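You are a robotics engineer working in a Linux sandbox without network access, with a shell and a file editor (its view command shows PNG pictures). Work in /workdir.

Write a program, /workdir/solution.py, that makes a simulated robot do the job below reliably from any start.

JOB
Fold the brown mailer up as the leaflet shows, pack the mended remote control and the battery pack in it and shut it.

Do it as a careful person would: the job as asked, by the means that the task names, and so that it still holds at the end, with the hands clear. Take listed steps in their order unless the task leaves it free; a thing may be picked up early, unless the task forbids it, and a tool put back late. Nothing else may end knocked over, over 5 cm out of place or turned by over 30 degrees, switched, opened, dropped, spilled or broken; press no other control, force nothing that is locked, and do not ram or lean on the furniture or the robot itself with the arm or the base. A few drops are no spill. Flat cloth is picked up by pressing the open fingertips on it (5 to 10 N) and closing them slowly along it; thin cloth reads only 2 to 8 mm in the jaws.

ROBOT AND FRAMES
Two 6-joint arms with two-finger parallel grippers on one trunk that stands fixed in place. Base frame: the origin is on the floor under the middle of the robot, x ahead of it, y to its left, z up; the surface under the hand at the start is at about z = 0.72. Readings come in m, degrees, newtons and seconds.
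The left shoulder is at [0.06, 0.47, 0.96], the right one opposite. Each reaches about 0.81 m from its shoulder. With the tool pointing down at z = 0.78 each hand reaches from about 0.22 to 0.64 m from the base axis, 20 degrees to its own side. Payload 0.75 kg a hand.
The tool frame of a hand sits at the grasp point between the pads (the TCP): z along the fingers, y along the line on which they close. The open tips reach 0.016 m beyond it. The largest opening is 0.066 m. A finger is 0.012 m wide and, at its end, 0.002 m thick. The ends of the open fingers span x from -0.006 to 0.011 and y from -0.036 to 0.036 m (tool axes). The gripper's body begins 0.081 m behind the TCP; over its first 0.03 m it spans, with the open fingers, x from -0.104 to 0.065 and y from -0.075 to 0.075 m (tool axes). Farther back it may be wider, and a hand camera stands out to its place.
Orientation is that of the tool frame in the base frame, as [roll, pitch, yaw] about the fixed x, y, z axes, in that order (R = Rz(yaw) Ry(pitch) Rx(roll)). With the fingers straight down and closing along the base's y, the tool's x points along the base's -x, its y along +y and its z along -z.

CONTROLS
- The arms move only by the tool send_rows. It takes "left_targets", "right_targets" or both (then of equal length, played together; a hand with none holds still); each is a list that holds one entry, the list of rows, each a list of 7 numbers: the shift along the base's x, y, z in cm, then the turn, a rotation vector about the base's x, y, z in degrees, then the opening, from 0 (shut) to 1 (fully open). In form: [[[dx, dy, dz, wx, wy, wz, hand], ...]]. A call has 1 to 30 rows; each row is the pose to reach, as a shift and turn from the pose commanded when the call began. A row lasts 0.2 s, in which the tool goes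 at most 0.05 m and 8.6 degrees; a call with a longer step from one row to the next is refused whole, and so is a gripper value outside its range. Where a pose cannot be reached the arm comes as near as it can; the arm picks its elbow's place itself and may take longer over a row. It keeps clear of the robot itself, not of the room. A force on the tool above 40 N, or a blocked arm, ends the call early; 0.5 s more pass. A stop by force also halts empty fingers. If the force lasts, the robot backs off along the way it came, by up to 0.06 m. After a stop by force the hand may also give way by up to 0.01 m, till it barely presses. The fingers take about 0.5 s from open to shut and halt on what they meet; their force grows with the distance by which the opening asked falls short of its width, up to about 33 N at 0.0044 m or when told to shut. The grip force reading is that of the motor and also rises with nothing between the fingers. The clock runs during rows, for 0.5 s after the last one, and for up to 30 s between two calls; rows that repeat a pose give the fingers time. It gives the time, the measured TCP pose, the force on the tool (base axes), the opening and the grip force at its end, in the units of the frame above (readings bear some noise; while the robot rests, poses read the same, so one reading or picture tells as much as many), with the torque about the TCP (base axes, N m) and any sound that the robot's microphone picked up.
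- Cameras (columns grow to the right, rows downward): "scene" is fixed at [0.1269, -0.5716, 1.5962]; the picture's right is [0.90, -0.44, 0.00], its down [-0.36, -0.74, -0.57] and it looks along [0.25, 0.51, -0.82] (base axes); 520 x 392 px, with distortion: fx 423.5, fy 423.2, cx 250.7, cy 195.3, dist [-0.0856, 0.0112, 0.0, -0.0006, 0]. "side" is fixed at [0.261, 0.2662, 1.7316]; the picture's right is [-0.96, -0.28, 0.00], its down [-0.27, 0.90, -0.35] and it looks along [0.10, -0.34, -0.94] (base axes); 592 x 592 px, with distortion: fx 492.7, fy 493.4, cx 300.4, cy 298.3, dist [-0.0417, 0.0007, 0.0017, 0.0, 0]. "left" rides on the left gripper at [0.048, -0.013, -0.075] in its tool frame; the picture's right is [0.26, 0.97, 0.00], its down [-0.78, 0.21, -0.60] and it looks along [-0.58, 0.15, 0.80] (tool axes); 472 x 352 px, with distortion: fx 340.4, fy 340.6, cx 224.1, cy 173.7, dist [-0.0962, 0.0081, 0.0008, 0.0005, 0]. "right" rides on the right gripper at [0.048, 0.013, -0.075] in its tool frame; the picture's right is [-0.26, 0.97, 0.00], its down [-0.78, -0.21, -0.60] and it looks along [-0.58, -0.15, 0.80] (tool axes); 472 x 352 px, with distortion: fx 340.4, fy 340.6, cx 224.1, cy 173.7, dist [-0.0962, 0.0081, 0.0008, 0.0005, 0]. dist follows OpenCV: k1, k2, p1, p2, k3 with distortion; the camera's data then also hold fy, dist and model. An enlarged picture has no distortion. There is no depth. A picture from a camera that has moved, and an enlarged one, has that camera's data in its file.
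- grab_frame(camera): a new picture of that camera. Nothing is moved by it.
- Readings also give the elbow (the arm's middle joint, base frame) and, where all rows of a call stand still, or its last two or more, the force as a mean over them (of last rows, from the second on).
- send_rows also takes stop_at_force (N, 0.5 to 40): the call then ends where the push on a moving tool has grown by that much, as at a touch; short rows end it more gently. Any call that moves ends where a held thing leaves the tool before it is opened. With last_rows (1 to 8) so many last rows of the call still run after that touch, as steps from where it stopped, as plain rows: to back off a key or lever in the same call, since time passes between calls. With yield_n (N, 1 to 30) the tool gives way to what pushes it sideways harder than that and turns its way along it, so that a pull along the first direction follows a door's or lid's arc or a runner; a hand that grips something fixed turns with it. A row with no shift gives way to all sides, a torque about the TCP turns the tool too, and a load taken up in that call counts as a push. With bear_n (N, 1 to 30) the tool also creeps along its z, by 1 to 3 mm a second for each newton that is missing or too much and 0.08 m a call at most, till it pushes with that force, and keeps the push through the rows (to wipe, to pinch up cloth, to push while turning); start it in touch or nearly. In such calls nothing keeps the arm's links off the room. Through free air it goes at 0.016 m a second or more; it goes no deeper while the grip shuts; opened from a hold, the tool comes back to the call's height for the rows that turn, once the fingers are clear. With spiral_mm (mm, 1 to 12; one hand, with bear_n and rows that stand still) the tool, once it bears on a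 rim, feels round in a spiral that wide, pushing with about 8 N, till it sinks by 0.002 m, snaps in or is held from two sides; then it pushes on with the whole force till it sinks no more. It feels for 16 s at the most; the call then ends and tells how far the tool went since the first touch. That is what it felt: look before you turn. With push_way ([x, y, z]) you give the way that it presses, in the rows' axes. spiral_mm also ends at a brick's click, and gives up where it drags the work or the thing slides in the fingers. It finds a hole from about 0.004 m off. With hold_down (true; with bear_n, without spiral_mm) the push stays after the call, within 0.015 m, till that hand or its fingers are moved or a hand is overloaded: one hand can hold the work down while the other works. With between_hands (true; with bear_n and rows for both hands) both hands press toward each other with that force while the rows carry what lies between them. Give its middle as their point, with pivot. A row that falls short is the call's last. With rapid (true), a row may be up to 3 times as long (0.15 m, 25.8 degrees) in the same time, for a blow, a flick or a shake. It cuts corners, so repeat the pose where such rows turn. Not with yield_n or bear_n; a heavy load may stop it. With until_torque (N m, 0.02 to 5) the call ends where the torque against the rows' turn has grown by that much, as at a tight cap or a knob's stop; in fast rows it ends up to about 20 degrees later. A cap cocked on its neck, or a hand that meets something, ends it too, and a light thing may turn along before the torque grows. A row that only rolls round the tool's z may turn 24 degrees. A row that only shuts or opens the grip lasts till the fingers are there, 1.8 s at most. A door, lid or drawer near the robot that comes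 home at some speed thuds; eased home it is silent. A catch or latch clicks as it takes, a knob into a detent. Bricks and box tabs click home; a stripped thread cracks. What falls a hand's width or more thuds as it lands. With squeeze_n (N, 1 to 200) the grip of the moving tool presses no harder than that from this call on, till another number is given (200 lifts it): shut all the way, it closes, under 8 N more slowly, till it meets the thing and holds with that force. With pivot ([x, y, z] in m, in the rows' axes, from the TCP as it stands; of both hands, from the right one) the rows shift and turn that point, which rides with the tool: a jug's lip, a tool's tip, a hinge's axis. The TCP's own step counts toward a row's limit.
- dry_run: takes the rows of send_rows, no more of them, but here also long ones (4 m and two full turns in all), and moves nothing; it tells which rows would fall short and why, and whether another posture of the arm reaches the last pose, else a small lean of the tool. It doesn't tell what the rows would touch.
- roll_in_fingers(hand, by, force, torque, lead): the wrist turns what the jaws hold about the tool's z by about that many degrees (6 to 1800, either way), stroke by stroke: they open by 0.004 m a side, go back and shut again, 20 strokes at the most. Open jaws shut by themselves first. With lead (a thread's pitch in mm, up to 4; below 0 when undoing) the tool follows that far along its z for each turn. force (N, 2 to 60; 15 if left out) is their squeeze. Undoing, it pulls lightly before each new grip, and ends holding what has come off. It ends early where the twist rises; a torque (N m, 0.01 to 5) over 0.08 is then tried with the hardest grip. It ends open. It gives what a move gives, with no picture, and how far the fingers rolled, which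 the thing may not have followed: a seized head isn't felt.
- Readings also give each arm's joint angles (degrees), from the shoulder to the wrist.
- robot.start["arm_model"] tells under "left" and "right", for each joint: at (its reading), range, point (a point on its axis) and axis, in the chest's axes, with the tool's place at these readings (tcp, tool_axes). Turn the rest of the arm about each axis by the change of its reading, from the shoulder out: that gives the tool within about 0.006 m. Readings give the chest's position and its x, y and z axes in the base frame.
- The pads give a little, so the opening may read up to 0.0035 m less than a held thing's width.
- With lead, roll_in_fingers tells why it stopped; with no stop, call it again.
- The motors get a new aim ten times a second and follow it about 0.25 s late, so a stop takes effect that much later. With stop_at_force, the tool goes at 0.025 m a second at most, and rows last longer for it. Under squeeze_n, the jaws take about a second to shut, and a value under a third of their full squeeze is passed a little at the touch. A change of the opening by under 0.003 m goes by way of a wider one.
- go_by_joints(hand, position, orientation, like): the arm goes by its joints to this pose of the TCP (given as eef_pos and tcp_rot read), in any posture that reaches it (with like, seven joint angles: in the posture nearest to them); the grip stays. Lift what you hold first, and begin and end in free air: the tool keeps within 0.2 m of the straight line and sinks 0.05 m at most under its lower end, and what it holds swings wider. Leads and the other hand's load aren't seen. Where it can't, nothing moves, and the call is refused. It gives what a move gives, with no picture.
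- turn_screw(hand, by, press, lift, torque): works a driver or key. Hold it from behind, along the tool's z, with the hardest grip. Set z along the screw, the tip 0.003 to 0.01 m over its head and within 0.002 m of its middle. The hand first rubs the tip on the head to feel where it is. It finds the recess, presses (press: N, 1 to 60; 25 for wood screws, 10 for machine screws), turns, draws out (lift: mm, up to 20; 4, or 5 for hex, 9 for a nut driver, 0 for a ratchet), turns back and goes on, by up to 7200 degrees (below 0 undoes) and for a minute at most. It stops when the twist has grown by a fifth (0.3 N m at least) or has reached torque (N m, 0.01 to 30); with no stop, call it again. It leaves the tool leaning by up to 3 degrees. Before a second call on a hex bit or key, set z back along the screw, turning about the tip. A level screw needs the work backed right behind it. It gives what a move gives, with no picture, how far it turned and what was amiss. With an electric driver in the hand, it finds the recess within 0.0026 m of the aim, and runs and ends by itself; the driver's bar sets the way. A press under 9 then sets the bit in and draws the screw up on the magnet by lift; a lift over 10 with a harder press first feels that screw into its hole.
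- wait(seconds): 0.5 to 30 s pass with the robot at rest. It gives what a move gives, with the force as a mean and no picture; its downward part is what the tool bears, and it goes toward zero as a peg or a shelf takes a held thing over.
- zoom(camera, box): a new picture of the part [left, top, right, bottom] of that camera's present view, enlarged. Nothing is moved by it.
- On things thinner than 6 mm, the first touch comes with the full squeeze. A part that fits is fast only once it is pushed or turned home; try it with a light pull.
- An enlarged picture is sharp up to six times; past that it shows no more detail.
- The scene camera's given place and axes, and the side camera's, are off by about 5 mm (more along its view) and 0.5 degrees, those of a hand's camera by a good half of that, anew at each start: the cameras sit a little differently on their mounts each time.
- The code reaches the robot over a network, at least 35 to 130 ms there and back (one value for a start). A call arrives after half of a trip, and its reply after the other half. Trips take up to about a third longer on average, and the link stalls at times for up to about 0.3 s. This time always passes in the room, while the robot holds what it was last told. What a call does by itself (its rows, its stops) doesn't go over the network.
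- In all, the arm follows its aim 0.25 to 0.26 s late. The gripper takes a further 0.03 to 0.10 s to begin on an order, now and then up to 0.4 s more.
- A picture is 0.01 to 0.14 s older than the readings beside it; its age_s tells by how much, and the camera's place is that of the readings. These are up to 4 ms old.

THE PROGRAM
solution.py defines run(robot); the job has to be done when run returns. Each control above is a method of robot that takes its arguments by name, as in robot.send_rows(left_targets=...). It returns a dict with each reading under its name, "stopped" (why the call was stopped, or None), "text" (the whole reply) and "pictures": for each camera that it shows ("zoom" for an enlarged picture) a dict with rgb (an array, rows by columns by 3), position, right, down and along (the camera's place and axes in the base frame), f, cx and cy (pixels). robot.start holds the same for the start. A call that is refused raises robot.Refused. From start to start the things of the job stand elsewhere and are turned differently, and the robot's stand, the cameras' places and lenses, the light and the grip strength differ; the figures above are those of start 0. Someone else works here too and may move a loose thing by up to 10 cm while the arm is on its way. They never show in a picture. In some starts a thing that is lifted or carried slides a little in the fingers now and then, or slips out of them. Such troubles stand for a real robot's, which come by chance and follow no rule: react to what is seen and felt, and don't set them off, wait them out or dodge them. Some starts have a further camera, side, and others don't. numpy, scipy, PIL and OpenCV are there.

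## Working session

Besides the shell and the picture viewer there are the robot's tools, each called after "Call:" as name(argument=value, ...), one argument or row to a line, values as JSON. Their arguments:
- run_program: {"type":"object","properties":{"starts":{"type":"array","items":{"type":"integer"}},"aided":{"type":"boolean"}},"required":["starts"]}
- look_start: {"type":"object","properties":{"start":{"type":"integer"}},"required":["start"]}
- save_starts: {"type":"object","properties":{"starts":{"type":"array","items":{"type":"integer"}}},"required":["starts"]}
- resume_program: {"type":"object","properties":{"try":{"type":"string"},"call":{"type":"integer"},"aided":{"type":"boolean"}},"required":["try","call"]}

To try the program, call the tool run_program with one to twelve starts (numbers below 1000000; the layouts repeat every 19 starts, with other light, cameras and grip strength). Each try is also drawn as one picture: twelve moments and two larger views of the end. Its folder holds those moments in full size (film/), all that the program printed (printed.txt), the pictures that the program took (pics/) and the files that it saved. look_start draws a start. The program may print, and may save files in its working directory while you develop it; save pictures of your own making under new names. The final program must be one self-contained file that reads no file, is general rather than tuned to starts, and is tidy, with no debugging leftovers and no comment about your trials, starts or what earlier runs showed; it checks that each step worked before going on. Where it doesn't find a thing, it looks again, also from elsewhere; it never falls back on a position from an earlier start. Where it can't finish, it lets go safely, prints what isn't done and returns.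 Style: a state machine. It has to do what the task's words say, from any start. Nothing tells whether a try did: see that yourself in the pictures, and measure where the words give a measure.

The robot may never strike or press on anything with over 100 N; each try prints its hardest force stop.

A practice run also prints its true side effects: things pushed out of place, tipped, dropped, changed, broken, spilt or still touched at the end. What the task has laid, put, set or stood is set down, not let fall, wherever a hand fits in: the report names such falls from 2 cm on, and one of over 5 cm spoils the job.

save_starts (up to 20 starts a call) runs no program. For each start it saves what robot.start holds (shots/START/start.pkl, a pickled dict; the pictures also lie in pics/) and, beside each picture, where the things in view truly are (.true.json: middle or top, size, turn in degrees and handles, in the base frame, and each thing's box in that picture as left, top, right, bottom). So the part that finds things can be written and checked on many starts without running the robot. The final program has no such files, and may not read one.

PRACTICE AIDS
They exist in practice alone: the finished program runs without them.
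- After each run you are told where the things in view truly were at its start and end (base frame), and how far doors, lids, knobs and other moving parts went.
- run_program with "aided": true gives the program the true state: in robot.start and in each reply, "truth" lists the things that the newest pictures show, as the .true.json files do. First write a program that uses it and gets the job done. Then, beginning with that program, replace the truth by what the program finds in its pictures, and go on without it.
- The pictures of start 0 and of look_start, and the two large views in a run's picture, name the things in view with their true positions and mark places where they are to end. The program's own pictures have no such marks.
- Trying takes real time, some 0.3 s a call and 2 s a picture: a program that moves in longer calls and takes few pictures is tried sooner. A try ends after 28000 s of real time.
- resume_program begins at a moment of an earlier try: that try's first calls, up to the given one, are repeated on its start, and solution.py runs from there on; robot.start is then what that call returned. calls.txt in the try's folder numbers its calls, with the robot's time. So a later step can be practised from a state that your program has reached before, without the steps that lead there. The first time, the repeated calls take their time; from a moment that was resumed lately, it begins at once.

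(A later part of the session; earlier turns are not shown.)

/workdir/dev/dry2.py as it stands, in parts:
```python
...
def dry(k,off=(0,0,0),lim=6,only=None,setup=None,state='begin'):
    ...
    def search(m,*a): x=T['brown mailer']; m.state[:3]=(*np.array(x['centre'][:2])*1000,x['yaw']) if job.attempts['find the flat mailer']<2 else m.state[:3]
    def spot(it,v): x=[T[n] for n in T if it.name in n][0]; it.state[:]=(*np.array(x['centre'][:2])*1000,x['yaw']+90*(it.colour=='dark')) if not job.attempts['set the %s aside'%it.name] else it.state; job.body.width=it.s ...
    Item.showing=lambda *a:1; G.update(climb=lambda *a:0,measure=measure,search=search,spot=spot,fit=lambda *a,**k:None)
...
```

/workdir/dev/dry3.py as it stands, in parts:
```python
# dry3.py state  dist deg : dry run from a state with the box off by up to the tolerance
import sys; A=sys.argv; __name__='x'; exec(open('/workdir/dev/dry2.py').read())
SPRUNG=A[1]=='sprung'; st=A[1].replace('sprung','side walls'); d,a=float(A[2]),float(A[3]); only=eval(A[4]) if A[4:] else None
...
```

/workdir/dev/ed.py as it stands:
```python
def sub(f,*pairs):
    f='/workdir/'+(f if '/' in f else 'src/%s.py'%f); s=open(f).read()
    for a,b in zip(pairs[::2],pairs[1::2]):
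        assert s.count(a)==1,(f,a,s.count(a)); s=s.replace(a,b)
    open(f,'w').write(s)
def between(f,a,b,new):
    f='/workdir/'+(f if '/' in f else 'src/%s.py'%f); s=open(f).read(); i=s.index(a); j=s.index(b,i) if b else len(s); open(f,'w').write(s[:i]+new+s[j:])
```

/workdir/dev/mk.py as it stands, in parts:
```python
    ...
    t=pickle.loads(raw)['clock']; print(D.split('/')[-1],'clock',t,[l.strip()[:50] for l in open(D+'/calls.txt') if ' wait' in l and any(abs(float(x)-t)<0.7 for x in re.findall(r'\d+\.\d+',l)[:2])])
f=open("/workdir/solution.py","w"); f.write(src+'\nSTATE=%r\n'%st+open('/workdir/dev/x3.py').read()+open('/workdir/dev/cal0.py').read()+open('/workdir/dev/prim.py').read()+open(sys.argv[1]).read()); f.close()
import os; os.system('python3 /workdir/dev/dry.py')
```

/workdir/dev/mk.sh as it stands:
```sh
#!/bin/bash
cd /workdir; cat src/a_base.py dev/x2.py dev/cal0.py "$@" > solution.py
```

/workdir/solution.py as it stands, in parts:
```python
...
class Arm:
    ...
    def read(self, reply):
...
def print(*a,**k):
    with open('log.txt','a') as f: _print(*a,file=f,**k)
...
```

```bash
cd /workdir && sed -n 301,540p src/e_hands.py
```

```text
        point, behind = on_wall(1, start - 6, 78, 42, 8), vec(200, 110, 75)
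        self.go(self.way(arm).fly(behind, stance(26, 30, -80), 0).move(point + vec(50, 22, 15)).move(point),
                within=0.002)
        stroke = self.way(arm)
        for angle in np.linspace(start, 96, 4):
            stroke.move(on_wall(1, angle, 78, 42, 6), push=-2 * Y)
        self.play(stroke.stay(12).move(point, push=0 * Z).move(point + vec(50, 22, 15)).move(behind))
        self.mailer["back"] = 85

    def raise_side(self, arm):
        """Push a side wall up and over from beneath its rim."""
        x, z = SIDE_RAISE[0][:2]
        self.go(self.way(arm).fly(vec(x + 24, -6, z + 50), stance(-9, 46, 0), 0).move(vec(x + 14, -6, z + 0.5)))
        stroke = self.way(arm)
        for x, z, push_x, push_z in SIDE_RAISE:
            stroke.move(vec(x, -6, z), stance(-9, min(52, 45 + z / 4), 0), push=vec(push_x, 0, push_z), step=10)
        self.play(stroke)
        self.body.wait(4)
        self.play(self.way(arm).move(vec(72, -6, 88), push=0 * Z).move(vec(110, -6, 96)).move(vec(175, -6, 100)))
        self.mailer["outer", -arm.side] = self.mailer["top", -arm.side] = 50

    def crease_side(self, arm):
        """Bend the top crease of a raised side wall, where the crease next to it has given way first."""
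        poses = [(on_side(*creases, 9, 4) - 6 * Y, stance(-9, elevation, 0), 0, vec(push_x, 0, push_z))
                 for *creases, elevation, push_x, push_z in SIDE_CREASE]
        self.go(self.way(arm).fly(poses[0][0] + vec(25, 0, 0), poses[0][1], 0))
        stroke = self.way(arm)
        for pose in poses:
            stroke.move(*pose, step=6)
        self.play(stroke)
        self.body.wait(6)
        self.play(self.way(arm).move(vec(96, -6, 88), stance(-9, 60, 0), push=0 * Z).move(vec(175, -6, 100)))
        self.mailer["top", -arm.side], self.mailer["inner", -arm.side] = 50, 30

    def roll_side(self, arm):
        """Roll the inner wall over the ears and down between the jaws, and press its tabs home."""
        clicks = self.body.clicks
        sprung = sum(self.mailer[crease, -arm.side] for crease in SIDE_CREASES) > 120
        table = SIDE_REROLL if sprung else SIDE_ROLL
        point, axes, *_ = side_roll(table, 0)
        self.go(self.way(arm).fly(point + 40 * X, axes, 1))
        for first in (0, 0.5):
            stroke = self.way(arm)
            for share in np.linspace(first, first + 0.5, 21):
                stroke.move(*side_roll(table, share), step=14)
            self.play(stroke)
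        self.play(self.way(arm).shift(0, 0, -0.5, grip=0).stay(3))
        point, axes, *_ = side_roll(table, 1)
        for squeeze, lean, push in SIDE_ROCKING:
            self.play(self.way(arm).move(point - 1.5 * Z, turn(Y, -lean) @ axes, push=-push * Z, degrees=4).stay(4),
                      squeeze_n=squeeze)
            if self.body.clicks >= clicks + 2:
                break
        self.play(self.way(arm).move(point - 4 * X, axes, 0.33, 0 * Z).stay().shift(-4, 0, 55, grip=0.5)
                  .shift(50, 0, 30), squeeze_n=200)
        for crease, angle in zip(SIDE_CREASES, (90, 81, 98)):
            self.mailer[crease, -arm.side] = angle

    def press_side(self, arm):
        """Press on the top of a side wall whose tabs have not gone home."""
        self.hold(arm, vec(92, -18, 62), turn(X, 10) @ stance(0, 82, 0), 18)
        self.body.wait(1)
        self.play(self.lifting(arm))

    def inside(self, item):
        return (np.abs(self.mailer.within(item.solid() / 1000))[:, :2] < (95, 64)).all()

    def in_the_way(self, item):
        """Tell whether the last pictures show the item where the mailer is to be folded."""
        return any(spot(item, [view]) > 0.85
                   and abs(item.state[1] - self.bench.state[1]) < (270 if item.state[0] < 530 else 175)
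                   for view in self.views)

    def find(self, item):
        """Look for an item from above, from one place after another."""
        for place in sorted(VANTAGES, key=lambda place: np.linalg.norm(place[:2] - item.state[:2] - (40, 0))):
            arm = self.hand_for(place[1])
            self.play(Stroke(arm, Place(*place)).fly(vec(20, 0, 285), stance(0, 60, 180), 1).stay(2))
            if spot(item, [self.picture(arm)]) > (0.6 if self.inside(item) else 0.85):
                return
            self.stand_back(arm)
        raise Trouble("the %s is not seen" % item.name)

    def face(self, arm, item, grasp):
        """Of an item's two ends, count that one as its head from which the hand reaches it well."""
        usual, choices = near_turn(item.state[2], grasp.yaw), []
        for item.state[2], enough in ((usual, 8), (usual + 180, 4)):
            rooms = [arm.room(*Stroke(arm, item).world(point, grasp.axes)) for point in (grasp.point, grasp.lookout)]
            choices.append((min(enough, *rooms), item.state[2]))
        item.state[2] = max(choices)[1]

    def pick(self, arm, item, grasp):
        """Look at an item closely and take it; tell whether it is in the hand."""
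        for _ in range(3):
            self.face(arm, item, grasp)
            expected = item.state.copy()
            self.play(Stroke(arm, item).fly(grasp.lookout, grasp.axes, 1).stay(2))
            if spot(item, [self.picture(arm)]) < 0.85:
                item.state = expected
                return False
            item.state[2] = near_turn(item.state[2], expected[2])
            if np.abs(item.state - expected).max() < 15:
                break
        self.go(Stroke(arm, item).move(grasp.point + (item.size[2] + 10) * Z, grasp.axes))
        views, expected = [self.picture(arm)], item.state.copy()
        climb(item, views, (0, 1, 2), (4, 2))
        still_there = item.showing(views, 0.3) > 0.7 and np.abs(item.state - expected).max() < 9
        item.state = expected
        if still_there:
            self.play(Stroke(arm, item).move(grasp.point, step=5).stay(), stop_at_force=12)
            self.play(Stroke(arm, item).move(grip=0).stay(2), squeeze_n=20)
            if abs(arm.opening * 1000 + 1 - item.size[grasp.across]) < 4:
                self.body.carrier = arm
                return True
        self.play(Stroke(arm, item).shift(0, 0, 1, grip=1).stay(2).shift(0, 0, 100), squeeze_n=200)
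        return False

    def releasing(self, arm):
        """The start of a stroke that lets go of an item which has been set down."""
        self.body.carrier = None
        return self.way(arm).shift(0, 0, 0.5, grip=min(1, (arm.opening + 0.007) / FULL_OPENING), push=0 * Z).stay(2)

    def set_aside(self, arm, item, place):
        """Carry what the hand holds by its sides to a place on the table, low all the way, and set it down."""
        point, axes = BY_THE_SIDES.point, BY_THE_SIDES.axes
        item.state[:] = place
        self.go(Stroke(arm, item).shift(0, 0, 20, step=10).fly(point + 20 * Z, axes), within=0.002)
        self.play(Stroke(arm, item).move(point, step=3).move(push=-2 * Z))
        self.play(self.releasing(arm).shift(0, 0, 80), squeeze_n=200)

    def put(self, arm, item, grasp, goal, above):
        """Carry what the hand holds into the tray, low all the way, and lower it to its goal from that far above."""
        point, axes, width = grasp.point + goal + 3.5 * Z, grasp.axes, arm.opening
        y = (point + above)[1] + 4
        beside = self.way(arm).shift(0, 0, 30, step=12).fly(vec(310, y, 40), axes).move(vec(245, y, 40))
        self.go(beside.move(vec(190, y, 88)).move(point + above + vec(0, -8, 10)).move(point + above))
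        if abs(arm.opening - width) > 0.004:
            raise Slip("the %s has left the hand" % item.name)
        self.play(self.way(arm).move(point + 0.15 * above, step=10).move(point, step=3).move(push=-2 * Z))
        self.play(self.releasing(arm).move(point + above, step=12).shift(0, -15, 30).move(vec(170, -40, 150)),
                  squeeze_n=200)
        item.state[:] = *(self.mailer.origin * 1000 + self.mailer.axes @ goal)[:2], self.mailer.state[2]

    def fold_flap(self, arm):
        """Take the tuck flap between the fingers and roll it over."""
        back, start = self.mailer["back"] + 0.65 * self.mailer["lid"], self.mailer["flap"]
        point, axes, grip = flap_fork(back, start, 0, 44)
        self.go(self.way(arm).fly(point + 90 * X, axes, grip).move(point))
        stroke = self.way(arm).move(*flap_fork(back, start, 8, 10)).move(*flap_fork(back, start, 24, 10), degrees=8)
        for angle in np.linspace(start + 8, 114, 14):
            stroke.move(*flap_fork(back, angle, 26, 10), degrees=9)
        self.play(stroke.stay(8))
        stroke = self.way(arm)
        for angle, lead, width in ((112, 22, 16), (100, 14, 22), (85, 7, 26), (70, 0, 30), (58, 0, 34)):
            stroke.move(*flap_fork(back, angle, lead, width), degrees=12)
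        self.play(stroke.shift(70, 0, 0).shift(50, -10, 0))
        self.mailer["flap"] = 58

    def fold_wing(self, arm):
        """Push a lid wing in."""
        wing = ("wing", -arm.side)
        start = np.clip(self.mailer[wing] - 5, -40, 15)
        touch = partial(wing_touch, self.mailer["back"], self.mailer["lid"])
        point, axes, _ = touch(start - 12)
        self.go(self.way(arm).fly(point + vec(65, 12, 10), axes, 0).move(point), within=0.002)
        self.overbend(arm, touch, wing_push, start, 136, 2)
        self.mailer[wing], self.mailer["lid"] = 72, 1

    def pinch_wing(self, arm):
        """Pinch a lid wing against the lid, so that it springs back to a little more than a right angle."""
        touch = partial(wing_pinch, self.mailer["lid"])
        point, axes, grip = touch(52)
        self.go(self.way(arm).fly(point + vec(45, -10, 5), axes, grip).move(point), within=0.002)
        self.overbend(arm, touch, wing_squeeze, 70, 158)
        self.play(self.way(arm).move(vec(210, 20, 160)))
        self.mailer["wing", -arm.side] = 93

    def lower_lid(self, arm, back, start, flap):
        """Curl the flap and bring it down behind the front wall; tell whether the lid came down freely."""
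        stroke, curled, push = self.way(arm), max(36, start + 3), vec(0, 2.6, -3.2)
        for share in np.linspace(0, 1, 16):
            lid, curl = start + (curled - start) * share, np.interp(share, [0.2, 1], [flap, 118])
            stroke.move(*lid_span(np.interp(share, [0, 0.3], [back, 88]), lid, curl),
                        min(1, 3 * share) * (push - vec(0, 3.5, 2) * (1 - share)), degrees=8)
        self.play(stroke)
        for lids in np.linspace(curled, 70, 12).reshape(3, -1):
            push[1] = np.clip(push[1] - 0.15 * (stroke.miss[1] + 2), 0, 5)
            stroke = self.way(arm)
            for lid in lids:
                stroke.move(*lid_span(88, lid, np.interp(lid, [62, 70], [118, 113])), push, degrees=8)
            self.play(stroke)
            if stroke.miss[2] > 9:
                return False
        stroke = self.way(arm)
        for lid, width in ((71, 38), (73, 50), (75, 66), (78, 66)):
            stroke.move(*lid_span(88, lid, width=width), -4 * Z, degrees=8)
        self.play(stroke)
        return stroke.miss[2] < 9

    def shut_lid(self):
        """Bring the lid down with one finger while the other tucks the flap in, and press it home."""
        holder, arm = self.arms if self.mailer.state[2] > self.bench.state[2] else self.arms[::-1]
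        back, start, flap = (self.mailer[crease] for crease in ("back", "lid", "flap"))
        point, axes, _ = lid_span(back, start, flap)
        point = point - 12 * wall_normal(1, back + start + flap / 2)
        self.hold_top(holder, [self.way(arm).fly(point + vec(145, 12, 10), axes, 1)])
        self.go(self.way(arm).move(point), within=0.0015)
        if not self.lower_lid(arm, back, start, flap):
            self.play(self.way(arm).shift(6, 0, 14, push=0 * Z).shift(10, 0, 12, grip=1).shift(30, 10, 40).shift(90, 0, 20))
            self.mailer["back"], self.mailer["lid"], self.mailer["flap"] = 90, 30, 70
            return self.play(self.leaving(holder))
        self.play(self.leaving(holder))
        stroke = self.way(arm)
        for lid in np.linspace(81, 91, 4):
            stroke.move(*lid_span(89, lid), -np.interp(lid, [76, 90], [5, 10]) * Z)
        self.play(stroke.stay(2).move(push=-13 * Z).stay(2))
        self.body.wait(8)
        self.play(self.way(arm).ease().shift(10, -8, 25).shift(80, 0, 60))
        for crease in ("back", "lid", "flap", ("wing", 1), ("wing", -1)):
            self.mailer[crease] = 90

    def set_down(self):
        """Lower what a hand still carries until it rests on something."""
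        arm, self.body.carrier = self.body.carrier, None
        self.play(Way(arm).stay(4))
        way = Way(arm)
        if arm.opening > 0.01:
            with suppress(Trouble):
                self.play(way.by((TABLE + 0.008 - way.tip[2]) * Z, step=0.005), stop_at_force=12)

    def let_go(self):
        """Loosen both hands and draw them back the way the fingers point."""
        if self.body.carrier:
            self.set_down()
        for arm in self.arms:
            way = Way(arm).to(push=np.zeros(3)).by(0.001 * Z, grip=min(1, arm.opening / FULL_OPENING + 0.25)).stay(2)
            if way.tip[2] < TABLE + 0.27:
                way.by(-0.06 * way.R[:, 2]).by(vec(0, 0.04 * arm.side, 0.04))
            self.play(way, squeeze_n=200)
```

```bash
cd /workdir && cat src/f_job.py src/z_run.py; cat dev/h.py
```

```text
# ---------------------------------------------------------------- the job

FLAT_PLACE, WORK_PLACE, TRAY_PLACE = -33, 31, 16        # how far ahead of the bench's middle the mailer lies
SPARE_PLACES = {"left": [(585, 255, 68), (400, 440, 0)], "right": [(600, -245, 225), (450, -380, 180)]}
PINCH_TILTS = (-2.5, -3.2, -2.0)
LID_FLAPS = [("wing", 1), ("wing", -1), "flap"]


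class Job(Hands):
    """A state machine: each state does one thing, looks at the result and names the next state."""

    def __init__(self, robot):
        super().__init__(robot)
        self.attempts, self.tabs = Counter(), Counter()
        self.doubtful_wings, self.kinked_sides = set(), set()
        self.strict = False     # after a mishap the mailer is brought to its place more exactly
        self.unpacked = {
            Item("remote control", "dark", 128, 42, 16): (BY_THE_SIDES, vec(0, -10, 0), vec(0, -24, 68)),
            Item("battery pack", "yellow", 56, 34, 16): (BY_THE_ENDS, vec(0, 33, 0), vec(0, -35, 70))}

    def attempt(self, what, limit=4):
        """Count an attempt and tell its number, from 0; give up after the limit."""
        self.attempts[what] += 1
        if self.attempts[what] > limit:
            raise GiveUp("could not " + what)
        return self.attempts[what] - 1

    def tilt(self, what):
        return PINCH_TILTS[self.attempt(what, 6) % len(PINCH_TILTS)]

    def off(self, place, distance, degrees):
        away = self.mailer.state[:3] - place
        return np.linalg.norm(away[:2]) > distance or abs(away[2]) > degrees

    def bring_to(self, ahead, distance=12, degrees=4):
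        place = self.bench.state + ahead * X
        if self.strict:
            distance, degrees = 6, 2.5
        while self.off(place, distance, degrees):
            self.attempt("slide the mailer into place", 18)
            sides = [self.mailer["outer", side] for side in (1, -1)]
            if max(sides) < 12:
                self.slide(place, FLAT_SIDE)
            elif min(sides) > 80 and all(self.room(arm, *LOCKED_SIDE[:2]) > 8 for arm in self.arms):
                self.slide(place, LOCKED_SIDE)
            else:
                self.tow(place)
            self.look()
        self.strict = False

    def begin(self):
        self.attempt("find the flat mailer", 5)
        self.survey()
        self.look()
        return "make room"

    def make_room(self):
        for item in self.unpacked:
            known = item.state.copy()
            if self.in_the_way(item):
                self.attempt("set the %s aside" % item.name, 5)
                arm = self.hand_for(item.state[1])
                place = max(SPARE_PLACES[arm.name], key=lambda place: min(
                    110, *(np.linalg.norm(other.state[:2] - place[:2]) for other in self.unpacked if other is not item)))
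                if self.pick(arm, item, BY_THE_SIDES):
                    self.set_aside(arm, item, place)
                self.look()
                return "make room"
            item.state = known
        if not self.off(self.bench.state, 160, 50):
            return "side creases"
        self.drag(self.bench.state + FLAT_PLACE * X)
        return "begin"

    def side_creases(self):
        for arm in (self.right, self.left):
            step, top = "lift the %s side" % arm.name, ("top", -arm.side)
            if self.mailer[top] + self.mailer["inner", -arm.side] < (10.5 if self.attempts[step] < 3 else 8):
                self.bring_to(FLAT_PLACE + self.bench.state[1], 8, 3)
                self.pinch_up(arm, SIDE_PINCH, self.tilt(step), 50, (13, 12))
                self.mailer[top] = 12
                self.look(top)
                return "side creases"
        return "lid up"

    def lid_up(self):
        if self.mailer["back"] > 28:
            return "front wall"
        self.bring_to(FLAT_PLACE, 8, 3)
        self.raise_back(self.tilt("lift the lid off the table"))
        self.look("back", "lid")
        return "lid up"

    def front_wall(self):
        if self.mailer["front"] > 78:
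            return "back wall"
        self.bring_to(WORK_PLACE, 9, 3)
        if self.mailer["front"] < 8.5:
            self.pinch_up(self.right, FRONT_PINCH, self.tilt("lift the front wall"), 46, (10, 8))
            self.mailer["front"] = 13
        else:
            self.attempt("fold the front wall up")
            self.fold_front()
        self.look("front", ("front ear", 1), ("front ear", -1))
        return "front wall"

    def back_wall(self):
        if self.mailer["back"] > 79:
            return "ears"
        self.bring_to(WORK_PLACE, 9, 3)
        self.attempt("fold the back wall up")
        self.fold_back()
        self.look("back", "lid", ("back ear", 1), ("back ear", -1))
        return "back wall"

    def ears(self):
        for arm in (self.right, self.left):
            step = "fold the %s ears in" % arm.name
            least = 83.5 if self.attempts[step] < 2 else 76
            ends = [end for end, name in ((1, "back ear"), (-1, "front ear")) if self.mailer[name, -arm.side] < least]
            if ends:
                self.bring_to(WORK_PLACE)
                self.attempt(step)
                self.hold_side(self.other(arm))
                for end in ends:
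                    self.fold_ear(arm, end)
                self.play(self.lifting(self.other(arm)))
                self.look("front", "back", ("back ear", -arm.side), ("front ear", -arm.side))
                return "ears"
        return "walls upright"

    def walls_upright(self):
        leaning = [wall for wall, least in (("front", 83.5), ("back", 82)) if self.mailer[wall] < least]
        if not leaning or self.attempt("set the walls upright", 99) >= 2:
            return "side walls"
        self.bring_to(WORK_PLACE)
        self.hold_side(self.right)
        if "front" in leaning:
            self.right_front(self.left)
        if "back" in leaning:
            self.right_back(self.left)
        self.play(self.lifting(self.right))
        self.look("front", "back")
        return "walls upright"

    def side_walls(self):
        for arm in (self.right, self.left):
            creases = [(name, -arm.side) for name in SIDE_CREASES]
            if self.mailer[creases[0]] > 80:
                if self.tabs[arm.name] >= 2 or self.attempt("press the %s tabs home" % arm.name, 99) >= 2:
                    continue
                clicks = self.body.clicks
                self.press_side(arm)
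            else:
                self.bring_to(TRAY_PLACE, 25, 7)
                self.attempt("lock the %s side wall" % arm.name, 5)
                self.clamp(self.other(arm), 45, 10)
                if self.mailer[creases[0]] < 30:
                    self.raise_side(arm)
                    self.look(*creases, arm=arm)
                clicks = self.body.clicks
                if self.mailer[creases[0]] < 30:
                    self.kinked_sides.add(arm)
                else:
                    if arm in self.kinked_sides:
                        self.kinked_sides.remove(arm)
                        self.crease_side(arm)
                    self.roll_side(arm)
                self.unclamp(self.other(arm))
            self.tabs[arm.name] += self.body.clicks - clicks
            self.look(*creases)
            return "side walls"
        return "pack"

    def pack(self):
        if not self.unpacked:
            return "lid flaps"
        item, (grasp, goal, above) = next(iter(self.unpacked.items()))
        self.attempt("pack the " + item.name, 7)
        self.bring_to(TRAY_PLACE, 15, 6)
        self.find(item)
        packed, arm = self.inside(item), self.hand_for(item.state[1])
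        if not packed and self.pick(arm, item, grasp):
            self.put(arm, item, grasp, goal, above)
            self.look(*LID_FLAPS)
            climb(item, self.views, (0, 1, 2), (8, 4, 2))
            packed = item.showing(self.views, 0.4) > 0.45 and self.inside(item)
        if packed:
            del self.unpacked[item]
        return "pack"

    def lid_flaps(self):
        for arm in self.arms:
            holder, upright = self.other(arm), self.mailer["lid"] < 18
            wing = upright and self.mailer["wing", -arm.side] < 66
            flap = upright and arm is self.right and self.mailer["flap"] < 40
            if not (flap or upright and self.mailer["wing", -arm.side] < 87 or arm in self.doubtful_wings):
                continue
            self.bring_to(TRAY_PLACE, 17, 7)
            self.attempt("fold the lid's flaps with the %s hand" % arm.name, 5)
            if flap or wing:
                self.clamp(holder, -45, 14)
                if flap:
                    self.fold_flap(arm)
                if wing:
                    self.fold_wing(arm)
                self.pinch_wing(arm)
                self.unclamp(holder)
            else:
                self.hold_top(holder)
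                self.pinch_wing(arm)
                self.play(self.leaving(holder))
            self.doubtful_wings.discard(arm)
            self.look("back", "lid", *LID_FLAPS)
            return "lid flaps"
        return "shut"

    def shut(self):
        if self.mailer["lid"] > 84:
            return None
        self.bring_to(TRAY_PLACE, 13, 6)
        attempt = self.attempt("shut the lid", 5)
        self.shut_lid()
        self.look("lid", *LID_FLAPS, lookouts=LOW_LOOKOUTS)
        if self.mailer["lid"] > 42 or attempt % 2 == 0:
            return "shut"
        self.doubtful_wings = set(self.arms)
        return "lid flaps"

    def recover(self):
        self.attempt("go on after mishaps", 8)
        self.strict = True
        self.let_go()
        self.look(*NAMES[1:])

    def run(self, state="begin"):
        upset = False
        try:
            while state:
                try:
                    if upset:
                        self.recover()
                    upset = False
                    state = getattr(self, state.replace(" ", "_"))()
                except (Trouble, self.robot.Refused) as trouble:
                    print("%s: %s" % (state, trouble))
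                    upset = True
            print("The mailer is folded, packed and shut.")
        except GiveUp as reason:
            with suppress(Trouble, self.robot.Refused):
                self.let_go()
                self.stand_back(*self.arms)
            print("Not done: %s; the steps from '%s' on are left." % (reason, state))


def run(robot):
    Job(robot).run()

# ======== development harness
import pickle, time, base64, traceback, zlib
from PIL import Image
np.set_printoptions(precision=1,suppress=True,linewidth=170)
_print=print
def print(*a,**k):
    with open('log.txt','a') as f: _print(*a,file=f,**k)
TN={'front':'front wall','back':'back wall','lid':'lid','flap':'tuck flap'}
for s_,n_ in ((1,'right'),(-1,'left')):
    for a_,b_ in (('front ear','front ear'),('back ear','back ear'),('wing','lid wing'),('outer','outer wall'),('top','wall top'),('inner','inner wall')): TN[a_,s_]=n_+' '+b_
def short(n): return n if isinstance(n,str) else ('R' if n[1]>0 else 'L')+''.join(w[0] for w in n[0].split())
class D: T={}; fresh=set(); gauge=np.zeros(3); calls=0; k=0; job=None; marks=0; pics={}; cpu=0
def upd(r):
    for t in r.get('truth',[]) or []: n=t['name'].replace('brown mailer ',''); D.T[n]=t; D.fresh.add(n)
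def to_mine(x,y,yaw):
    p=turn(Z,D.gauge[2])[:2,:2]@[x-330,y]+[330,0]+D.gauge[:2]; return np.r_[p,yaw+D.gauge[2]]
def truth(like):
    m=Mailer(0,0,0); m.state[3:]=like[3:]; known=np.zeros(len(like),bool); known[:3]=True
    for k,n in TN.items():
        if n in D.fresh: m[k]=D.T[n]['now']; known[figure(k)]=True
    Rb=turn(Z,D.T['brown mailer']['yaw'])
    for k,c,sg in (('front','front ear',1),('back','back ear',-1),('lid','wing',-1)):
        v=[q*np.array(D.T[TN[c,q]]['axis'])@Rb for q in (1,-1) if TN[c,q] in D.fresh]
        if v and not known[figure(k)] and (k!='lid' or known[figure('back')]):
            v=np.mean(v,0); m[k]=(np.degrees(np.arctan2(sg*v[2],-v[1]))+90)%360-90-(m['back'] if k=='lid' else 0); known[figure(k)]=True
    F=m.frames(); A=[[0,0]]; B=[D.T['brown mailer']['centre'][:2]]
    for k,n in TN.items():
        i=q=NAMES.index(k); ok=True
        while q: ok&=known[q+2]; q=PARENT[q]
        if not ok or n not in D.fresh or not isinstance(k,str) and k[0] not in('outer','top','inner'): continue
        A.append((F[0][i]@HINGE[i]+F[1][i])[:2]); B.append(D.T[n]['pivot'][:2])
        P=OUTLINES[i]; c=np.r_[(P.min(0)+P.max(0))/2,1.5]
        if k in('front','back','lid') or k[0] in('outer','top'): A.append((F[0][i]@c+F[1][i])[:2]); B.append(D.T[n]['centre'][:2])
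    A=np.array(A);B=np.array(B)*1000; a=A-A.mean(0); b=B-B.mean(0); y0=np.radians(D.T['brown mailer']['yaw'])
    yaw=np.arctan2((a[:,0]*b[:,1]-a[:,1]*b[:,0]).sum()+1000*np.sin(y0),(a*b).sum()+1000*np.cos(y0))
    m.state[:3]=to_mine(*(B.mean(0)-rot_z(yaw)[:2,:2]@A.mean(0)),np.degrees(yaw)); return m.state,known
class Spy:
    def __init__(s,r):
        s.r=r; s.start=dict(r.start); s.Refused=r.Refused; upd(r.start)
        if STATE: s.start['pictures']={n:dict(right=X,down=Y,along=Z,position=X) for n in HANDS}
    def __getattr__(s,n):
        def f(**k):
            D.calls+=1
            if n not in('grab_frame','zoom'): D.fresh=set()
            r=getattr(s.r,n)(**k); upd(r)
            wh='>'.join(f.name for f in traceback.extract_stack() if f.name in vars(Hands))
            if r.get('stopped'): print('   STOP',wh,r['stopped'][11:80].split(';')[0])
            for h in HANDS:
                F=np.linalg.norm(r.get(h+'_wrist_force',[0]))
                if n=='send_rows' and F>20: open('force.txt','a').write('%d %s %s %.0f\n'%(D.calls,wh,h,F))
            for line in r.get('text','').split('\n'):
                if any(w in line.lower() for w in ('click','thud','sound','crack','heard','short','reach')): print('   TEXT',line[:200])
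            return r
        return f
_init=View.__init__
def init(s,p,arm=None):
    _init(s,p,arm); s.raw=(p,pickle.loads(pickle.dumps(arm.__dict__)) if arm else None)
View.__init__=init
def dump(kind,views,**more):
    D.k+=1; name='%s%02d'%(kind,D.k)
    raws=[(dict(p,rgb=cv2.imencode('.png',p['rgb'])[1].tobytes()),a) for p,a in (v.raw for v in views)]
    pickle.dump(dict(views=raws,T=D.T,fresh=D.fresh,gauge=D.gauge,**more),open(name+'.pkl','wb')); return name
def show(st,known=None,ref=None,lim=3):
    return ' '.join('%s=%.0f'%(short(n),st[figure(n)]) for n in NAMES[1:] if (known is None or known[figure(n)]) and abs(st[figure(n)]-(0 if ref is None else ref[figure(n)]))>=lim)
_measure=measure
def measure(m,views,creases,earlier):
    before=m.state.copy(); t0=time.process_time(); ok=_measure(m,views,creases,earlier); got=m.state.copy(); cpu=time.process_time()-t0
    if 'brown mailer' not in D.T:
        name=dump('look',views,before=before,creases=creases,got=got,earlier=earlier); print(name,'%.0fs'%D.job.body.reply['clock'],ok,got[:3],show(got,ref=D.last,lim=2.5)); D.last=got; return ok
    tr,known=truth(got); name=dump('look',views,before=before,creases=creases,truth=tr,known=known,got=got,earlier=earlier)
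    want=np.array([n in creases and len(creases)<8 for n in NAMES[1:]]); e=got-tr
    print(name,'%.0fs'%D.job.body.reply['clock'],tr[:3],show(tr,known,np.where(np.r_[0,0,0,want],-999,D.last),2.5),'| err',e[:3],show(e,known,lim=3.5),'q%.2f'%m.q[1],'' if ok else 'NOT OK')
    D.last=np.where(known,tr,D.last)
    if TRUST: m.state[:]=np.where(known,tr,before); return True
    return ok
D.last=np.zeros(19)
_spot=spot
def spot(it,views):
    ok=_spot(it,views); t=[x for n,x in D.T.items() if it.name in n]
    if not t: print(dump('item',views,item=it.name),ok,it.state); return ok
    t=t[0]; tr=to_mine(*np.array(t['centre'][:2])*1000,t['yaw']+90*(it.colour=='dark')); e=it.state-tr; e[2]=(e[2]+90)%180-90
    print(dump('item',views,item=it.name,truth=tr),it.name[:6],'%.2f'%ok,tr,'z',t['centre'][2],'err',e,it.size[2],np.array(it.q)*100)
    if TRUST: it.state[:]=tr; return 1
    return ok
_showing=Item.showing
def showing(it,views,least=0.75):
    r=_showing(it,views,least)
    if least<0.5: print(dump('item',views,item=it.name),'local %.2f'%r,it.state,np.array(it.q)*100)
    return r
Item.showing=showing
_survey=Hands.survey
def survey(s):
    views=_survey(s)
    if 'brown mailer' in D.T:
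        tr=truth(s.mailer.state)[0]; D.gauge=np.r_[0,0,s.mailer.state[2]-tr[2]]; D.gauge[:2]=s.mailer.state[:2]-to_mine(*tr[:3])[:2]
    print(dump('survey',views,got=s.mailer.state),'gauge',D.gauge,[np.degrees(a.offsets) for a in s.arms]); return views
Hands.survey=survey
_nip=Hands.nip
def nip(s,arm,pinch,tilt,*a):
    w=_nip(s,arm,pinch,tilt,*a); print('   nip',arm.name[0],tilt,'%.1f'%w,s.way(arm).miss); return w
Hands.nip=nip
def mark(job,state):
    D.marks+=1; S=dict(arms={a.name:a.__dict__ for a in job.arms},mailer=job.mailer.state,attempts=job.attempts,tabs=job.tabs,bench=job.bench.state,unpacked=len(job.unpacked),state=state,gauge=D.gauge,last=D.last,clock=job.body.reply['clock'],calls=D.calls)
    pickle.dump(S,open('mark%02d.pkl'%D.marks,'wb')); print('-- m%d %s (call %d)'%(D.marks,state,D.calls)) if state!=D.state else None; D.state=state
    if state==STOP_AT: raise SystemExit
D.state=None
for n_ in 'begin make_room side_creases lid_up front_wall back_wall ears walls_upright side_walls pack lid_flaps shut'.split():
    def w_(s,f=getattr(Job,n_),n=n_): mark(s,n); return f(s)
    setattr(Job,n_,w_)
def note(job,arm,tag=''):
    w=job.way(arm); tr,known=truth(job.mailer.state); F=w.frame
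    print('    ',tag,arm.name[0],'miss',arm.miss()@F*1000,'F',arm.force@F,'op %.1f'%(arm.opening*1000),'box',tr[:3]-job.mailer.state[:3],show(tr,known,job.mailer.state,4))
_play=Body.play
def play(s,*ways,**o):
    _play(s,*ways,**o); st=[f for f in traceback.extract_stack() if f.name in NOTES]
    if st and 'brown mailer' in D.T and not any(f.name in('settle','go','stand_back','resume') for f in traceback.extract_stack()): note(D.job,ways[0].arm,'%s:%d'%(st[-1].name,st[-1].lineno))
Body.play=play
def setup(robot):
    job=D.job=Job(Spy(robot)); state='begin'
    if STATE:
        S=pickle.loads(base64.b64decode(STATE))
        for a in job.arms: a.__dict__.update(S['arms'][a.name])
        job.mailer.state[:]=S['mailer']; job.last_seen=job.mailer.state.copy(); job.tabs=S.get('tabs',Counter(left=2,right=2)); job.attempts=S['attempts']; job.unpacked=dict(list(job.unpacked.items())[2-S['unpacked']:]); job.bench.state[:]=S.get('bench',job.bench.state); state=S['state']; D.gauge=S['gauge']; D.last=S['last']; D.calls=S['calls']
    return job,state
def run(robot):
    job,state=setup(robot)
    try: job.run(state)
    except SystemExit: pass
    except Exception: print(traceback.format_exc())
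    _print(open('log.txt').read().strip().split('\n')[-1][:200])
def adopt(robot,state,**angles):
    job,_=setup(robot); job.attempts=Counter(); job.tabs=Counter()
    for a in job.arms:
        a.read(robot.start); a.goal=a.q.copy(); a.push=np.zeros(3); a.trim=np.zeros(6); a.lost=True; a.grip=min(1,a.opening/0.066)
    for a in job.arms: job.body.regain(a)
    job.stand_back(*job.arms); [job.picture(a) for a in (None,*job.arms)]
    job.mailer.state[:]=truth(job.mailer.state)[0]; job.last_seen=job.mailer.state.copy(); job.look(); return job
def fin(f):
    def run(robot):
        try: f(robot)
        except SystemExit: pass
        except Exception: print(traceback.format_exc())
        _print(open('log.txt').read())
    return run
```

```bash
cd /workdir && cat src/d_see.py
```

```text
# ---------------------------------------------------------------- seeing
# Lengths are millimetres in the base frame here.

CALIBRATION_SPREAD = np.r_[0.03, 0.015, 0.015, 0.06, 0.03, 0.06, [0.003] * 3, [0.007] * 3, [0.003] * 3, [0.005] * 3]
FINGER = np.array([(x, y, z) for z, xs, ys in ((18, (-7, 12), (-1.5, 5)), (-45, (-30, 32), (3, 40)))
                   for x in xs for y in ys], float)

SWING = {"front": (0, 105), "back": (0, 105), "lid": (-15, 96), "flap": (-15, 115), "outer": (0, 96), "top": (0, 105),
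         "inner": (-6, 120)}


def sample(image, points):
    return cv2.remap(image, np.ascontiguousarray(points, np.float32), None, cv2.INTER_LINEAR)


class View:
    """One picture: which pixels show card and which the bare table, and where its camera was."""

    def __init__(self, picture, arm=None):
        self.arm, self.slip = arm, np.zeros(6)
        self.focal = np.array([picture["f"], picture.get("fy", picture["f"])])
        self.centre = np.array([picture["cx"], picture["cy"]])
        self.eye = axes, place = camera_pose(picture)
        if arm:
            self.eye, R = arm.eye, axes @ arm.eye[0].T
            self.q = arm.solve(place - R @ (arm.eye[1] + TIP), R, arm.q)
        self.locate()
        lens = np.array([[self.focal[0], 0, self.centre[0]], [0, self.focal[1], self.centre[1]], [0, 0, 1]])
        self.rgb = cv2.undistort(picture["rgb"], lens, np.array(picture.get("dist", [0] * 5), float))
        self.classify()

    def locate(self):
        axes, place = self.eye
        if self.arm:
            tip, R = self.arm.pose(self.q)
            axes, place = R @ axes @ spin(self.arm.mount[3:]), tip + R @ (place + self.arm.mount[:3])
        self.axes, self.place = spin(self.slip[3:]) @ axes, place * 1000 + self.slip[:3]

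    def project(self, points):
        seen = (points - self.place) @ self.axes
        depth = np.maximum(seen[..., 2], 15)
        return np.stack([self.centre[k] + self.focal[k] * seen[..., k] / depth for k in (0, 1)], -1)

    def rays(self, pixels):
        """Directions through pixels, of depth one."""
        flat = (np.asarray(pixels, float) - self.centre) / self.focal
        return np.concatenate([flat, np.ones_like(flat[..., :1])], -1) @ self.axes.T

    def classify(self):
        colour = cv2.GaussianBlur(self.rgb.astype(np.float32), (0, 0), 0.6) + 4
        red, green, blue = np.moveaxis(np.log(colour), 2, 0)
        free = np.pad(np.ones(np.subtract(red.shape, 4), np.uint8), 2)
        if self.arm:
            for side in (1, -1):
                finger = (FINGER + Y * self.arm.opening * 500) * [1, side, 1] / 1000 - TIP - self.eye[1]
                seen = finger @ self.eye[0]
                corners = self.centre + self.focal * seen[:, :2] / np.maximum(seen[:, 2:], 0.005)
                cv2.fillConvexPoly(free, cv2.convexHull(corners.astype(np.int32)), 0)
        self.free, free = free.astype(np.float32), free > 0
        light, warmth = colour[..., 1], red - (green + blue) / 2
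        bright = free & (light > 0.55 * np.percentile(light[free], 90))
        warmth -= np.percentile(warmth[bright], 10)
        bare = bright & (warmth < 0.12)
        light, yellowness = light / np.median(light[bare]), green - blue - np.median((green - blue)[bare])
        yellow = free & ((yellowness > 0.3 + 1.3 * (red - green)) | (yellowness > 0.22) & (light > 1.1))
        patch = cv2.connectedComponents((yellow | free & (light > 1.27)).astype(np.uint8))[1]
        glossy = (np.bincount(patch.ravel(), yellow.ravel()) > 0.05 * np.bincount(patch.ravel()))[patch]
        dark = free & (warmth < 0.22) & (light < 0.6)
        self.card = (free & ~yellow & (warmth > 0.22) & (light > 0.08)).astype(np.float32)
        self.table = (free & (warmth < 0.22) & (light > (0.17 if self.arm else 0.36))).astype(np.float32)
        self.warmth = np.clip(warmth, 0, 0.42)
        self.slope = np.dstack([cv2.Sobel(green, -1, 1, 0), cv2.Sobel(green, -1, 0, 1)]) / 8
        self.votes = {"card": self.card - self.table}
        self.tones = {"yellow": 2 * red - blue, "dark": -red}
        for name, mask in (("yellow", glossy), ("dark", dark)):
            closed = cv2.morphologyEx(mask.astype(np.float32), cv2.MORPH_CLOSE, np.ones((9, 9)))
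            self.votes[name] = (2 * closed - 1) * self.free

    def poll(self, votes, solids):
        """Sum of the votes that these convex solids cover."""
        mask = np.zeros(votes.shape, np.uint8)
        for corners in (self.project(np.asarray(solids)) * 16).astype(np.int32):
            cv2.fillConvexPoly(mask, cv2.convexHull(corners), 1, cv2.LINE_8, 4)
        return float(np.vdot(votes, mask))

    def depth(self, frames, pixels):
        """Depth of the mailer along the rays through these pixels; infinite where they miss it."""
        corners, (u, v) = self.project(solids_of(frames)), pixels.T
        low, high = corners.min(1), corners.max(1)
        panel, k = np.nonzero((u > low[:, :1]) & (u < high[:, :1]) & (v > low[:, 1:]) & (v < high[:, 1:]))
        start = np.einsum("ki,kij->kj", self.place - frames[1], frames[0])[panel].T
        rays = (self.rays(pixels) @ frames[0])[panel, k].T
        nearest = np.full(len(pixels), np.inf)
        for face in (0, CARD):
            depth = (face - start[2]) / (rays[2] + 1e-12)
            column, row = ((start[:2] + rays[:2] * depth) * 2 + 600.5).clip(0, 1199).astype(int)
            hit = (BLANK[row, column] == panel) & (depth > 0)
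            np.minimum.at(nearest, k[hit], depth[hit])
        return nearest

    def contours(self, frames, stride=1):
        """The rim points in sight: places, panels, pixels, normals, and whether the table lies behind them."""
        panel, cut = RIM_PANEL[::stride], RIM_CUT[::stride]
        turns = frames[0][panel]
        middle = np.einsum("nij,nj->ni", turns, RIM[::stride]) + frames[1][panel]
        outward, up = np.einsum("nij,nj->ni", turns, RIM_NORMAL[::stride]), turns[:, :, 2]
        sight = self.place - middle
        facing, cut_shows = np.einsum("ni,ni->n", up, sight), np.einsum("ni,ni->n", outward, sight) > 0
        edge = middle + up * (np.sign(facing) * np.where(cut_shows, -CARD / 2, CARD / 2))[:, None]
        pixels = self.project(edge)
        along = self.project(edge + np.cross(up, outward)) - pixels
        length = np.hypot(*along.T) + 1e-9
        normals = along[:, ::-1] * [1, -1] / length[:, None]
        normals *= np.sign(np.einsum("ni,ni->n", self.project(edge + outward) - pixels, normals))[:, None]
        depth = -sight @ self.axes[:, 2]
        shown = (depth > 30) & (sample(self.free, pixels[None])[0] > 0.9) & (length * depth > 0.3 * self.focal[0])
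        before, behind = np.full((2, len(shown)), np.inf)
        before[shown], behind[shown] = self.depth(frames, np.r_[pixels[shown], (pixels + 2.5 * normals)[shown]]).reshape(2, -1)
        clear = np.isinf(behind)
        shown &= (before > depth - 7) & (clear | (cut & (behind > depth + 12)))
        edge = np.where((cut_shows & ~clear)[:, None], middle, edge)[shown]
        return edge, panel[shown], self.project(edge), normals[shown], clear[shown]

    def strength(self, pixels, normals, clear, offsets):
        """How much like the mailer's rim the picture looks at these offsets from the points."""
        line = (pixels[:, None] + normals[:, None] * offsets[None, :, None]).astype(np.float32)
        step = np.repeat(normals[:, None], len(offsets), 1).astype(np.float32)
        inside = sample(self.card, line - 2.5 * step)
        against_table = (sample(self.warmth, line - step) - sample(self.warmth, line + step)) / 0.25
        against_card = sum(weight * np.abs(np.einsum("nki,ni->nk", sample(self.slope, line + shift * step), normals))
                           for shift, weight in ((-1.2, 0.3), (0, 0.4), (1.2, 0.3))) / 0.08
        return inside * np.where(clear[:, None], against_table * sample(self.table, line + 2.5 * step),
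                                 against_card * sample(self.card, line + 3 * step))

    def matches(self, frames, reach):
        """Rim points with the pixels where they are seen, their normals and their weights."""
        points, panel, pixels, normals, clear = self.contours(frames)
        if not len(points):
            return points, panel, pixels, normals, np.zeros(0)
        offsets = np.arange(-reach - 1, reach + 1.1, 0.5)
        strength = self.strength(pixels, normals, clear, offsets)
        best = (strength * np.exp(-0.5 * (offsets / reach) ** 2)).argmax(1).clip(1, len(offsets) - 2)
        before, peak, after = (strength[np.arange(len(best)), best + k] for k in (-1, 0, 1))
        found = offsets[best] + 0.25 * np.clip((before - after) / np.minimum(before - 2 * peak + after, -1e-6), -1, 1)
        weights = (peak > 0.45) * np.where(clear, 1.0, 0.3)
        return points, panel, pixels + normals * found[:, None], normals, weights

    def calibration_slopes(self):
        """How the camera shifts and turns with each figure of its arm's calibration."""
        axes, place, columns = self.axes, self.place, []
        for figures in (self.arm.offsets, self.arm.stand, self.arm.mount):
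            for k in range(6):
                figures[k] += 1e-5
                self.locate()
                columns.append(np.r_[self.place - place, log_turn(self.axes @ axes.T)] / 1e-5)
                figures[k] -= 1e-5
        self.locate()
        return np.array(columns).T


def fit(mailer, views, spread, slip, reaches, arms=()):
    """Bring the model's rims onto those in the pictures.

    spread tells how far the mailer's state may be off, slip how far each camera may be (mm, radians).
    The given arms are calibrated on the way. Returns the uncertainty left in the state.
    """
    start, count = mailer.state.copy(), len(mailer.state)
    first_view = count + 18 * len(arms)
    prior = np.r_[spread, np.tile(CALIBRATION_SPREAD, len(arms)), np.tile(np.repeat(slip, 3), len(views))] ** -2.0
    for reach in reaches:
        found = [view.matches(mailer.frames(), reach) for view in views]
        frames, scale = mailer.frames(), max(0.8, reach / 3)
        away = np.concatenate([mailer.state - start, *[np.r_[a.offsets, a.stand, a.mount] for a in arms],
                               *[view.slip for view in views]])
        axes = np.einsum("kij,kj->ki", frames[0], CREASE)
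        hinges = np.einsum("kij,kj->ki", frames[0], HINGE) + frames[1]
        rows, errors, weights = [], [], []
        for number, (view, (points, panel, targets, normals, weight)) in enumerate(zip(views, found)):
            pixels = view.project(points)
            pull = np.stack([((view.project(points + 0.1 * axis) - pixels) * normals).sum(1) / 0.1
                             for axis in (X, Y, Z)], 1)
            camera = -np.hstack([pull, np.cross(points - view.place, pull)])
            slopes = np.zeros((len(points), len(prior)))
            slopes[:, :2] = pull[:, :2]
            swing = np.cross(axes, points[:, None] - hinges)
            slopes[:, 2:count] = np.radians((swing * pull[:, None]).sum(2)) * CARRIED[panel]
            slopes[:, first_view + 6 * number:][:, :6] = camera
            if view.arm in arms:
                slopes[:, count + 18 * arms.index(view.arm):][:, :18] = camera @ view.calibration_slopes()
            rows.append(slopes)
            errors.append(((targets - pixels) * normals).sum(1))
            weights.append(weight)
        slopes, errors, weights = np.vstack(rows), np.concatenate(errors), np.concatenate(weights)
        change = np.zeros(len(prior))
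        for softness in (2.0, 1.3, 1.0):
            left = (errors - slopes @ change) / (scale * softness)
            trust = weights / (1 + left ** 2) ** 2 / (1.5 * scale) ** 2
            normal = slopes.T @ (slopes * trust[:, None]) + np.diag(prior)
            change = np.linalg.solve(normal, slopes.T @ (trust * errors) - prior * away)
        mailer.state += change[:count]
        for arm, figures in zip(arms, change[count:first_view].reshape(-1, 3, 6)):
            arm.offsets, arm.stand, arm.mount = np.array([arm.offsets, arm.stand, arm.mount]) + figures
        for view, figures in zip(views, change[first_view:].reshape(-1, 6)):
            view.slip += figures
            view.locate()
    return np.sqrt(np.diag(np.linalg.inv(normal)))[:count]


def climb(thing, views, figures, steps):
    """Shift the given figures of the state, in ever finer steps, for as long as the model covers the thing better."""
    best = thing.cover(views)
    for step in steps:
        better = True
        while better:
            better = False
            for k in figures:
                for change in (step, -step) if k < 2 else (step / 2, -step / 2):
                    thing.state[k] += change
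                    score = thing.cover(views)
                    if score > best + 1:
                        best, better = score, True
                        break
                    thing.state[k] -= change
    return best


def search(thing, views, places, yaws):
    """Find a thing near the best of these places and turns."""
    tried = []
    for place in places:
        for yaw in yaws:
            thing.state[:3] = *place, yaw
            tried.append((thing.cover(views), *place, yaw))
    results = []
    for _, *thing.state[:3] in sorted(tried, reverse=True)[:8]:
        results.append((climb(thing, views, (0, 1, 2), (16, 8, 4, 2, 1)), *thing.state[:3]))
    thing.state[:3] = max(results)[1:]


def grid(xs, ys):
    return [(x, y) for x in xs for y in ys]


def rim_marks(mailer, views, stride=1):
    """For each rim point in sight, how well an edge shows there, from 0 to 1."""
    frames, marks = mailer.frames(), [np.zeros(0)]
    for view in views:
        _, _, pixels, normals, clear = view.contours(frames, stride)
        if len(pixels):
            marks.append(view.strength(pixels, normals, clear, np.arange(-1.5, 1.6, 0.75)).max(1).clip(0, 1))
    return np.concatenate(marks)


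def likeness(mailer, views, stride=1):
    return mailer.cover(views) + 12 * stride * (rim_marks(mailer, views, stride) - 0.5).sum()


def tucked_in(mailer, crease):
    """The angle of a crease that lies hidden in a locked side wall or under the shut lid, else None."""
    name, side = (crease, 0) if isinstance(crease, str) else crease
    if name in ("top", "inner", "front ear", "back ear") and mailer["outer", side] > 80:
        return {"top": 81, "inner": 98}.get(name, 90)
    if name in ("wing", "flap") and mailer["lid"] > 72:
        return 90


def scan(mailer, views, crease):
    """Try a crease at all angles and keep the one that looks best; tell whether that changed it much."""
    start, scores = mailer[crease], []
    if tucked_in(mailer, crease):
        mailer[crease] = tucked_in(mailer, crease)
        return False
    low, high = SWING.get(crease if isinstance(crease, str) else crease[0], (-45, 125))
    for angle in [start, *np.arange(low, high, 3.0)]:
        mailer[crease] = angle
        scores.append((likeness(mailer, views, 2) - 0.3 * abs(angle - start), angle))
    mailer[crease] = max(scores)[1]
    return abs(mailer[crease] - start) > 4


def measure(mailer, views, creases, earlier):
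    """Update the mailer's state from pictures, and tell whether the model then agrees with them.

    The named creases may stand at any angle. The search begins at the expected angles, at the earlier ones,
    and at those of a side wall that has sprung out.
    """
    results, starts = [], [mailer.state.copy(), np.r_[mailer.state[:3], earlier[3:]]][:1 + bool(creases)]
    for side in (1, -1):
        if ("outer", side) in creases:
            starts.append(mailer.state.copy())
            starts[-1][[figure((name, side)) for name in SIDE_CREASES]] = 52
    for mailer.state in starts:
        for _ in range(3):
            spread = np.r_[10, 10, 3, [0.1 if tucked_in(mailer, name) else 8 if name in creases else 2
                                       for name in NAMES[1:]]]
            climb(mailer, views, (0, 1, 2), (8, 4, 2))
            fit(mailer, views, spread, (0.6, 0.0015), (6, 4, 2))
            if not any([scan(mailer, views, crease) for crease in creases]):
                break
        fit(mailer, views, spread, (0.6, 0.0015), (3, 2, 2))
        results.append((likeness(mailer, views), mailer.state.tolist()))
    mailer.state = np.array(max(results)[1])
    marks = rim_marks(mailer, views)
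    mailer.q = len(marks), np.mean(marks > 0.45)
    return len(marks) > 50 * len(views) and np.mean(marks > 0.45) > (0.64 if len(views) > 1 else 0.5)


def spot(item, views):
    """Find an item in pictures, lying flat or on its edge; tell how clearly it is there, up to 1."""
    plan = np.dstack(np.meshgrid(np.arange(170, 680, 3.0), np.arange(-640, 500, 3.0)))
    around, found = np.dstack(np.meshgrid(*[np.arange(-81, 82, 3.0)] * 2)), []
    for item.size in item.postures:
        tops = np.dstack([plan, np.full(plan.shape[:2], TABLE * 1000 + item.size[2])])
        votes = sum(sample(view.votes[item.colour], view.project(tops)) for view in views)
        best = []
        for yaw in range(0, 180, 10):
            outside = (np.abs(around @ turn(Z, yaw)[:2, :2]) - np.divide(item.size[:2], 2)).max(2)
            scores = cv2.filter2D(votes, -1, 2.0 * (outside < 0) - (outside < 12))
            best.append((scores.max(), *plan.reshape(-1, 2)[scores.argmax()], yaw))
        for _, *item.state[:] in sorted(best, reverse=True)[:3]:
            climb(item, views, (0, 1, 2), (8, 4, 2, 1))
            found.append((item.showing(views) - 0.1 * item.postures.index(item.size), item.cover(views),
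                          item.size, [*item.state]))
    item.size, item.state[:] = max(found)[2:]
    return item.showing(views)
```

```bash
cd /workdir && python3 - <<'E'
exec(open('/workdir/dev/ed.py').read())
sub('dev/dry2.py',"it.size[it.colour=='dark' or job.mailer['front']<1]","it.size[int(it.colour=='dark' or job.mailer['front']<1)]")
E
cat > dev/final.py <<'E'
import glob,re
s=''.join(open(f).read() for f in sorted(glob.glob('/workdir/src/[a-z]_*.py')))
s,n=re.subn(r'\n +(mailer|self)\.q = len\(.*','',s); assert n==2
compile(s,'solution.py','exec'); open('/workdir/solution.py','w').write(s)
for i,l in enumerate(s.split('\n'),1):
    if len(l)>120 or l!=l.rstrip(): print(i,len(l),l[:70])
print(len(s.split('\n')),'lines')
E
time python3 dev/dry2.py "[0,17]" "(0,0,0)" 4 2>&1 | cut -c1-330; python3 dev/final.py
```

```text
0 front_wall>bring_to>slide 131 of 19 {'l:Lbe': (3, 15, 'fing'), 'r:Rbe': (3, 15, 'fing')}
0 walls_upright>right_back 307 of 24 {'l:lid': (3, 3, 'fing'), 'l:Lw': (3, 15, 'fing')}
0 pack>put 440 of 19 {'r:front': (3, 2, 'fing')}
0 lid_flaps>fold_flap 452 of 27 {'r:Rw': (3, 26, 'fing')}
0 lid_flaps>fold_flap 456 of 14 {'r:Rw': (3, 2, 'fing')}
The mailer is folded, packed and shut.
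0 624 s
make room: the left arm cannot reach there
Not done: dry; the steps from 'make room' on are left.
17 50 s
86 121 HAND_CORNERS = np.array([(x, side * y, z) for x, y, z in ((0, 0.036, 0
556 122         """The share of its outline that shows; that much of it at lea
945 127         before[shown], behind[shown] = self.depth(frames, np.r_[pixels
1273 122         self.go(*[Stroke(arm, sledge).fly(point + 25 * out + 30 * Z, a
1660 124             self.play(self.way(arm).shift(6, 0, 14, push=0 * Z).shift(
1756 121                     110, *(np.linalg.norm(other.state[:2] - place[:2])
1950 lines
real	0m10.384s
user	0m10.329s
sys	0m0.096s
```

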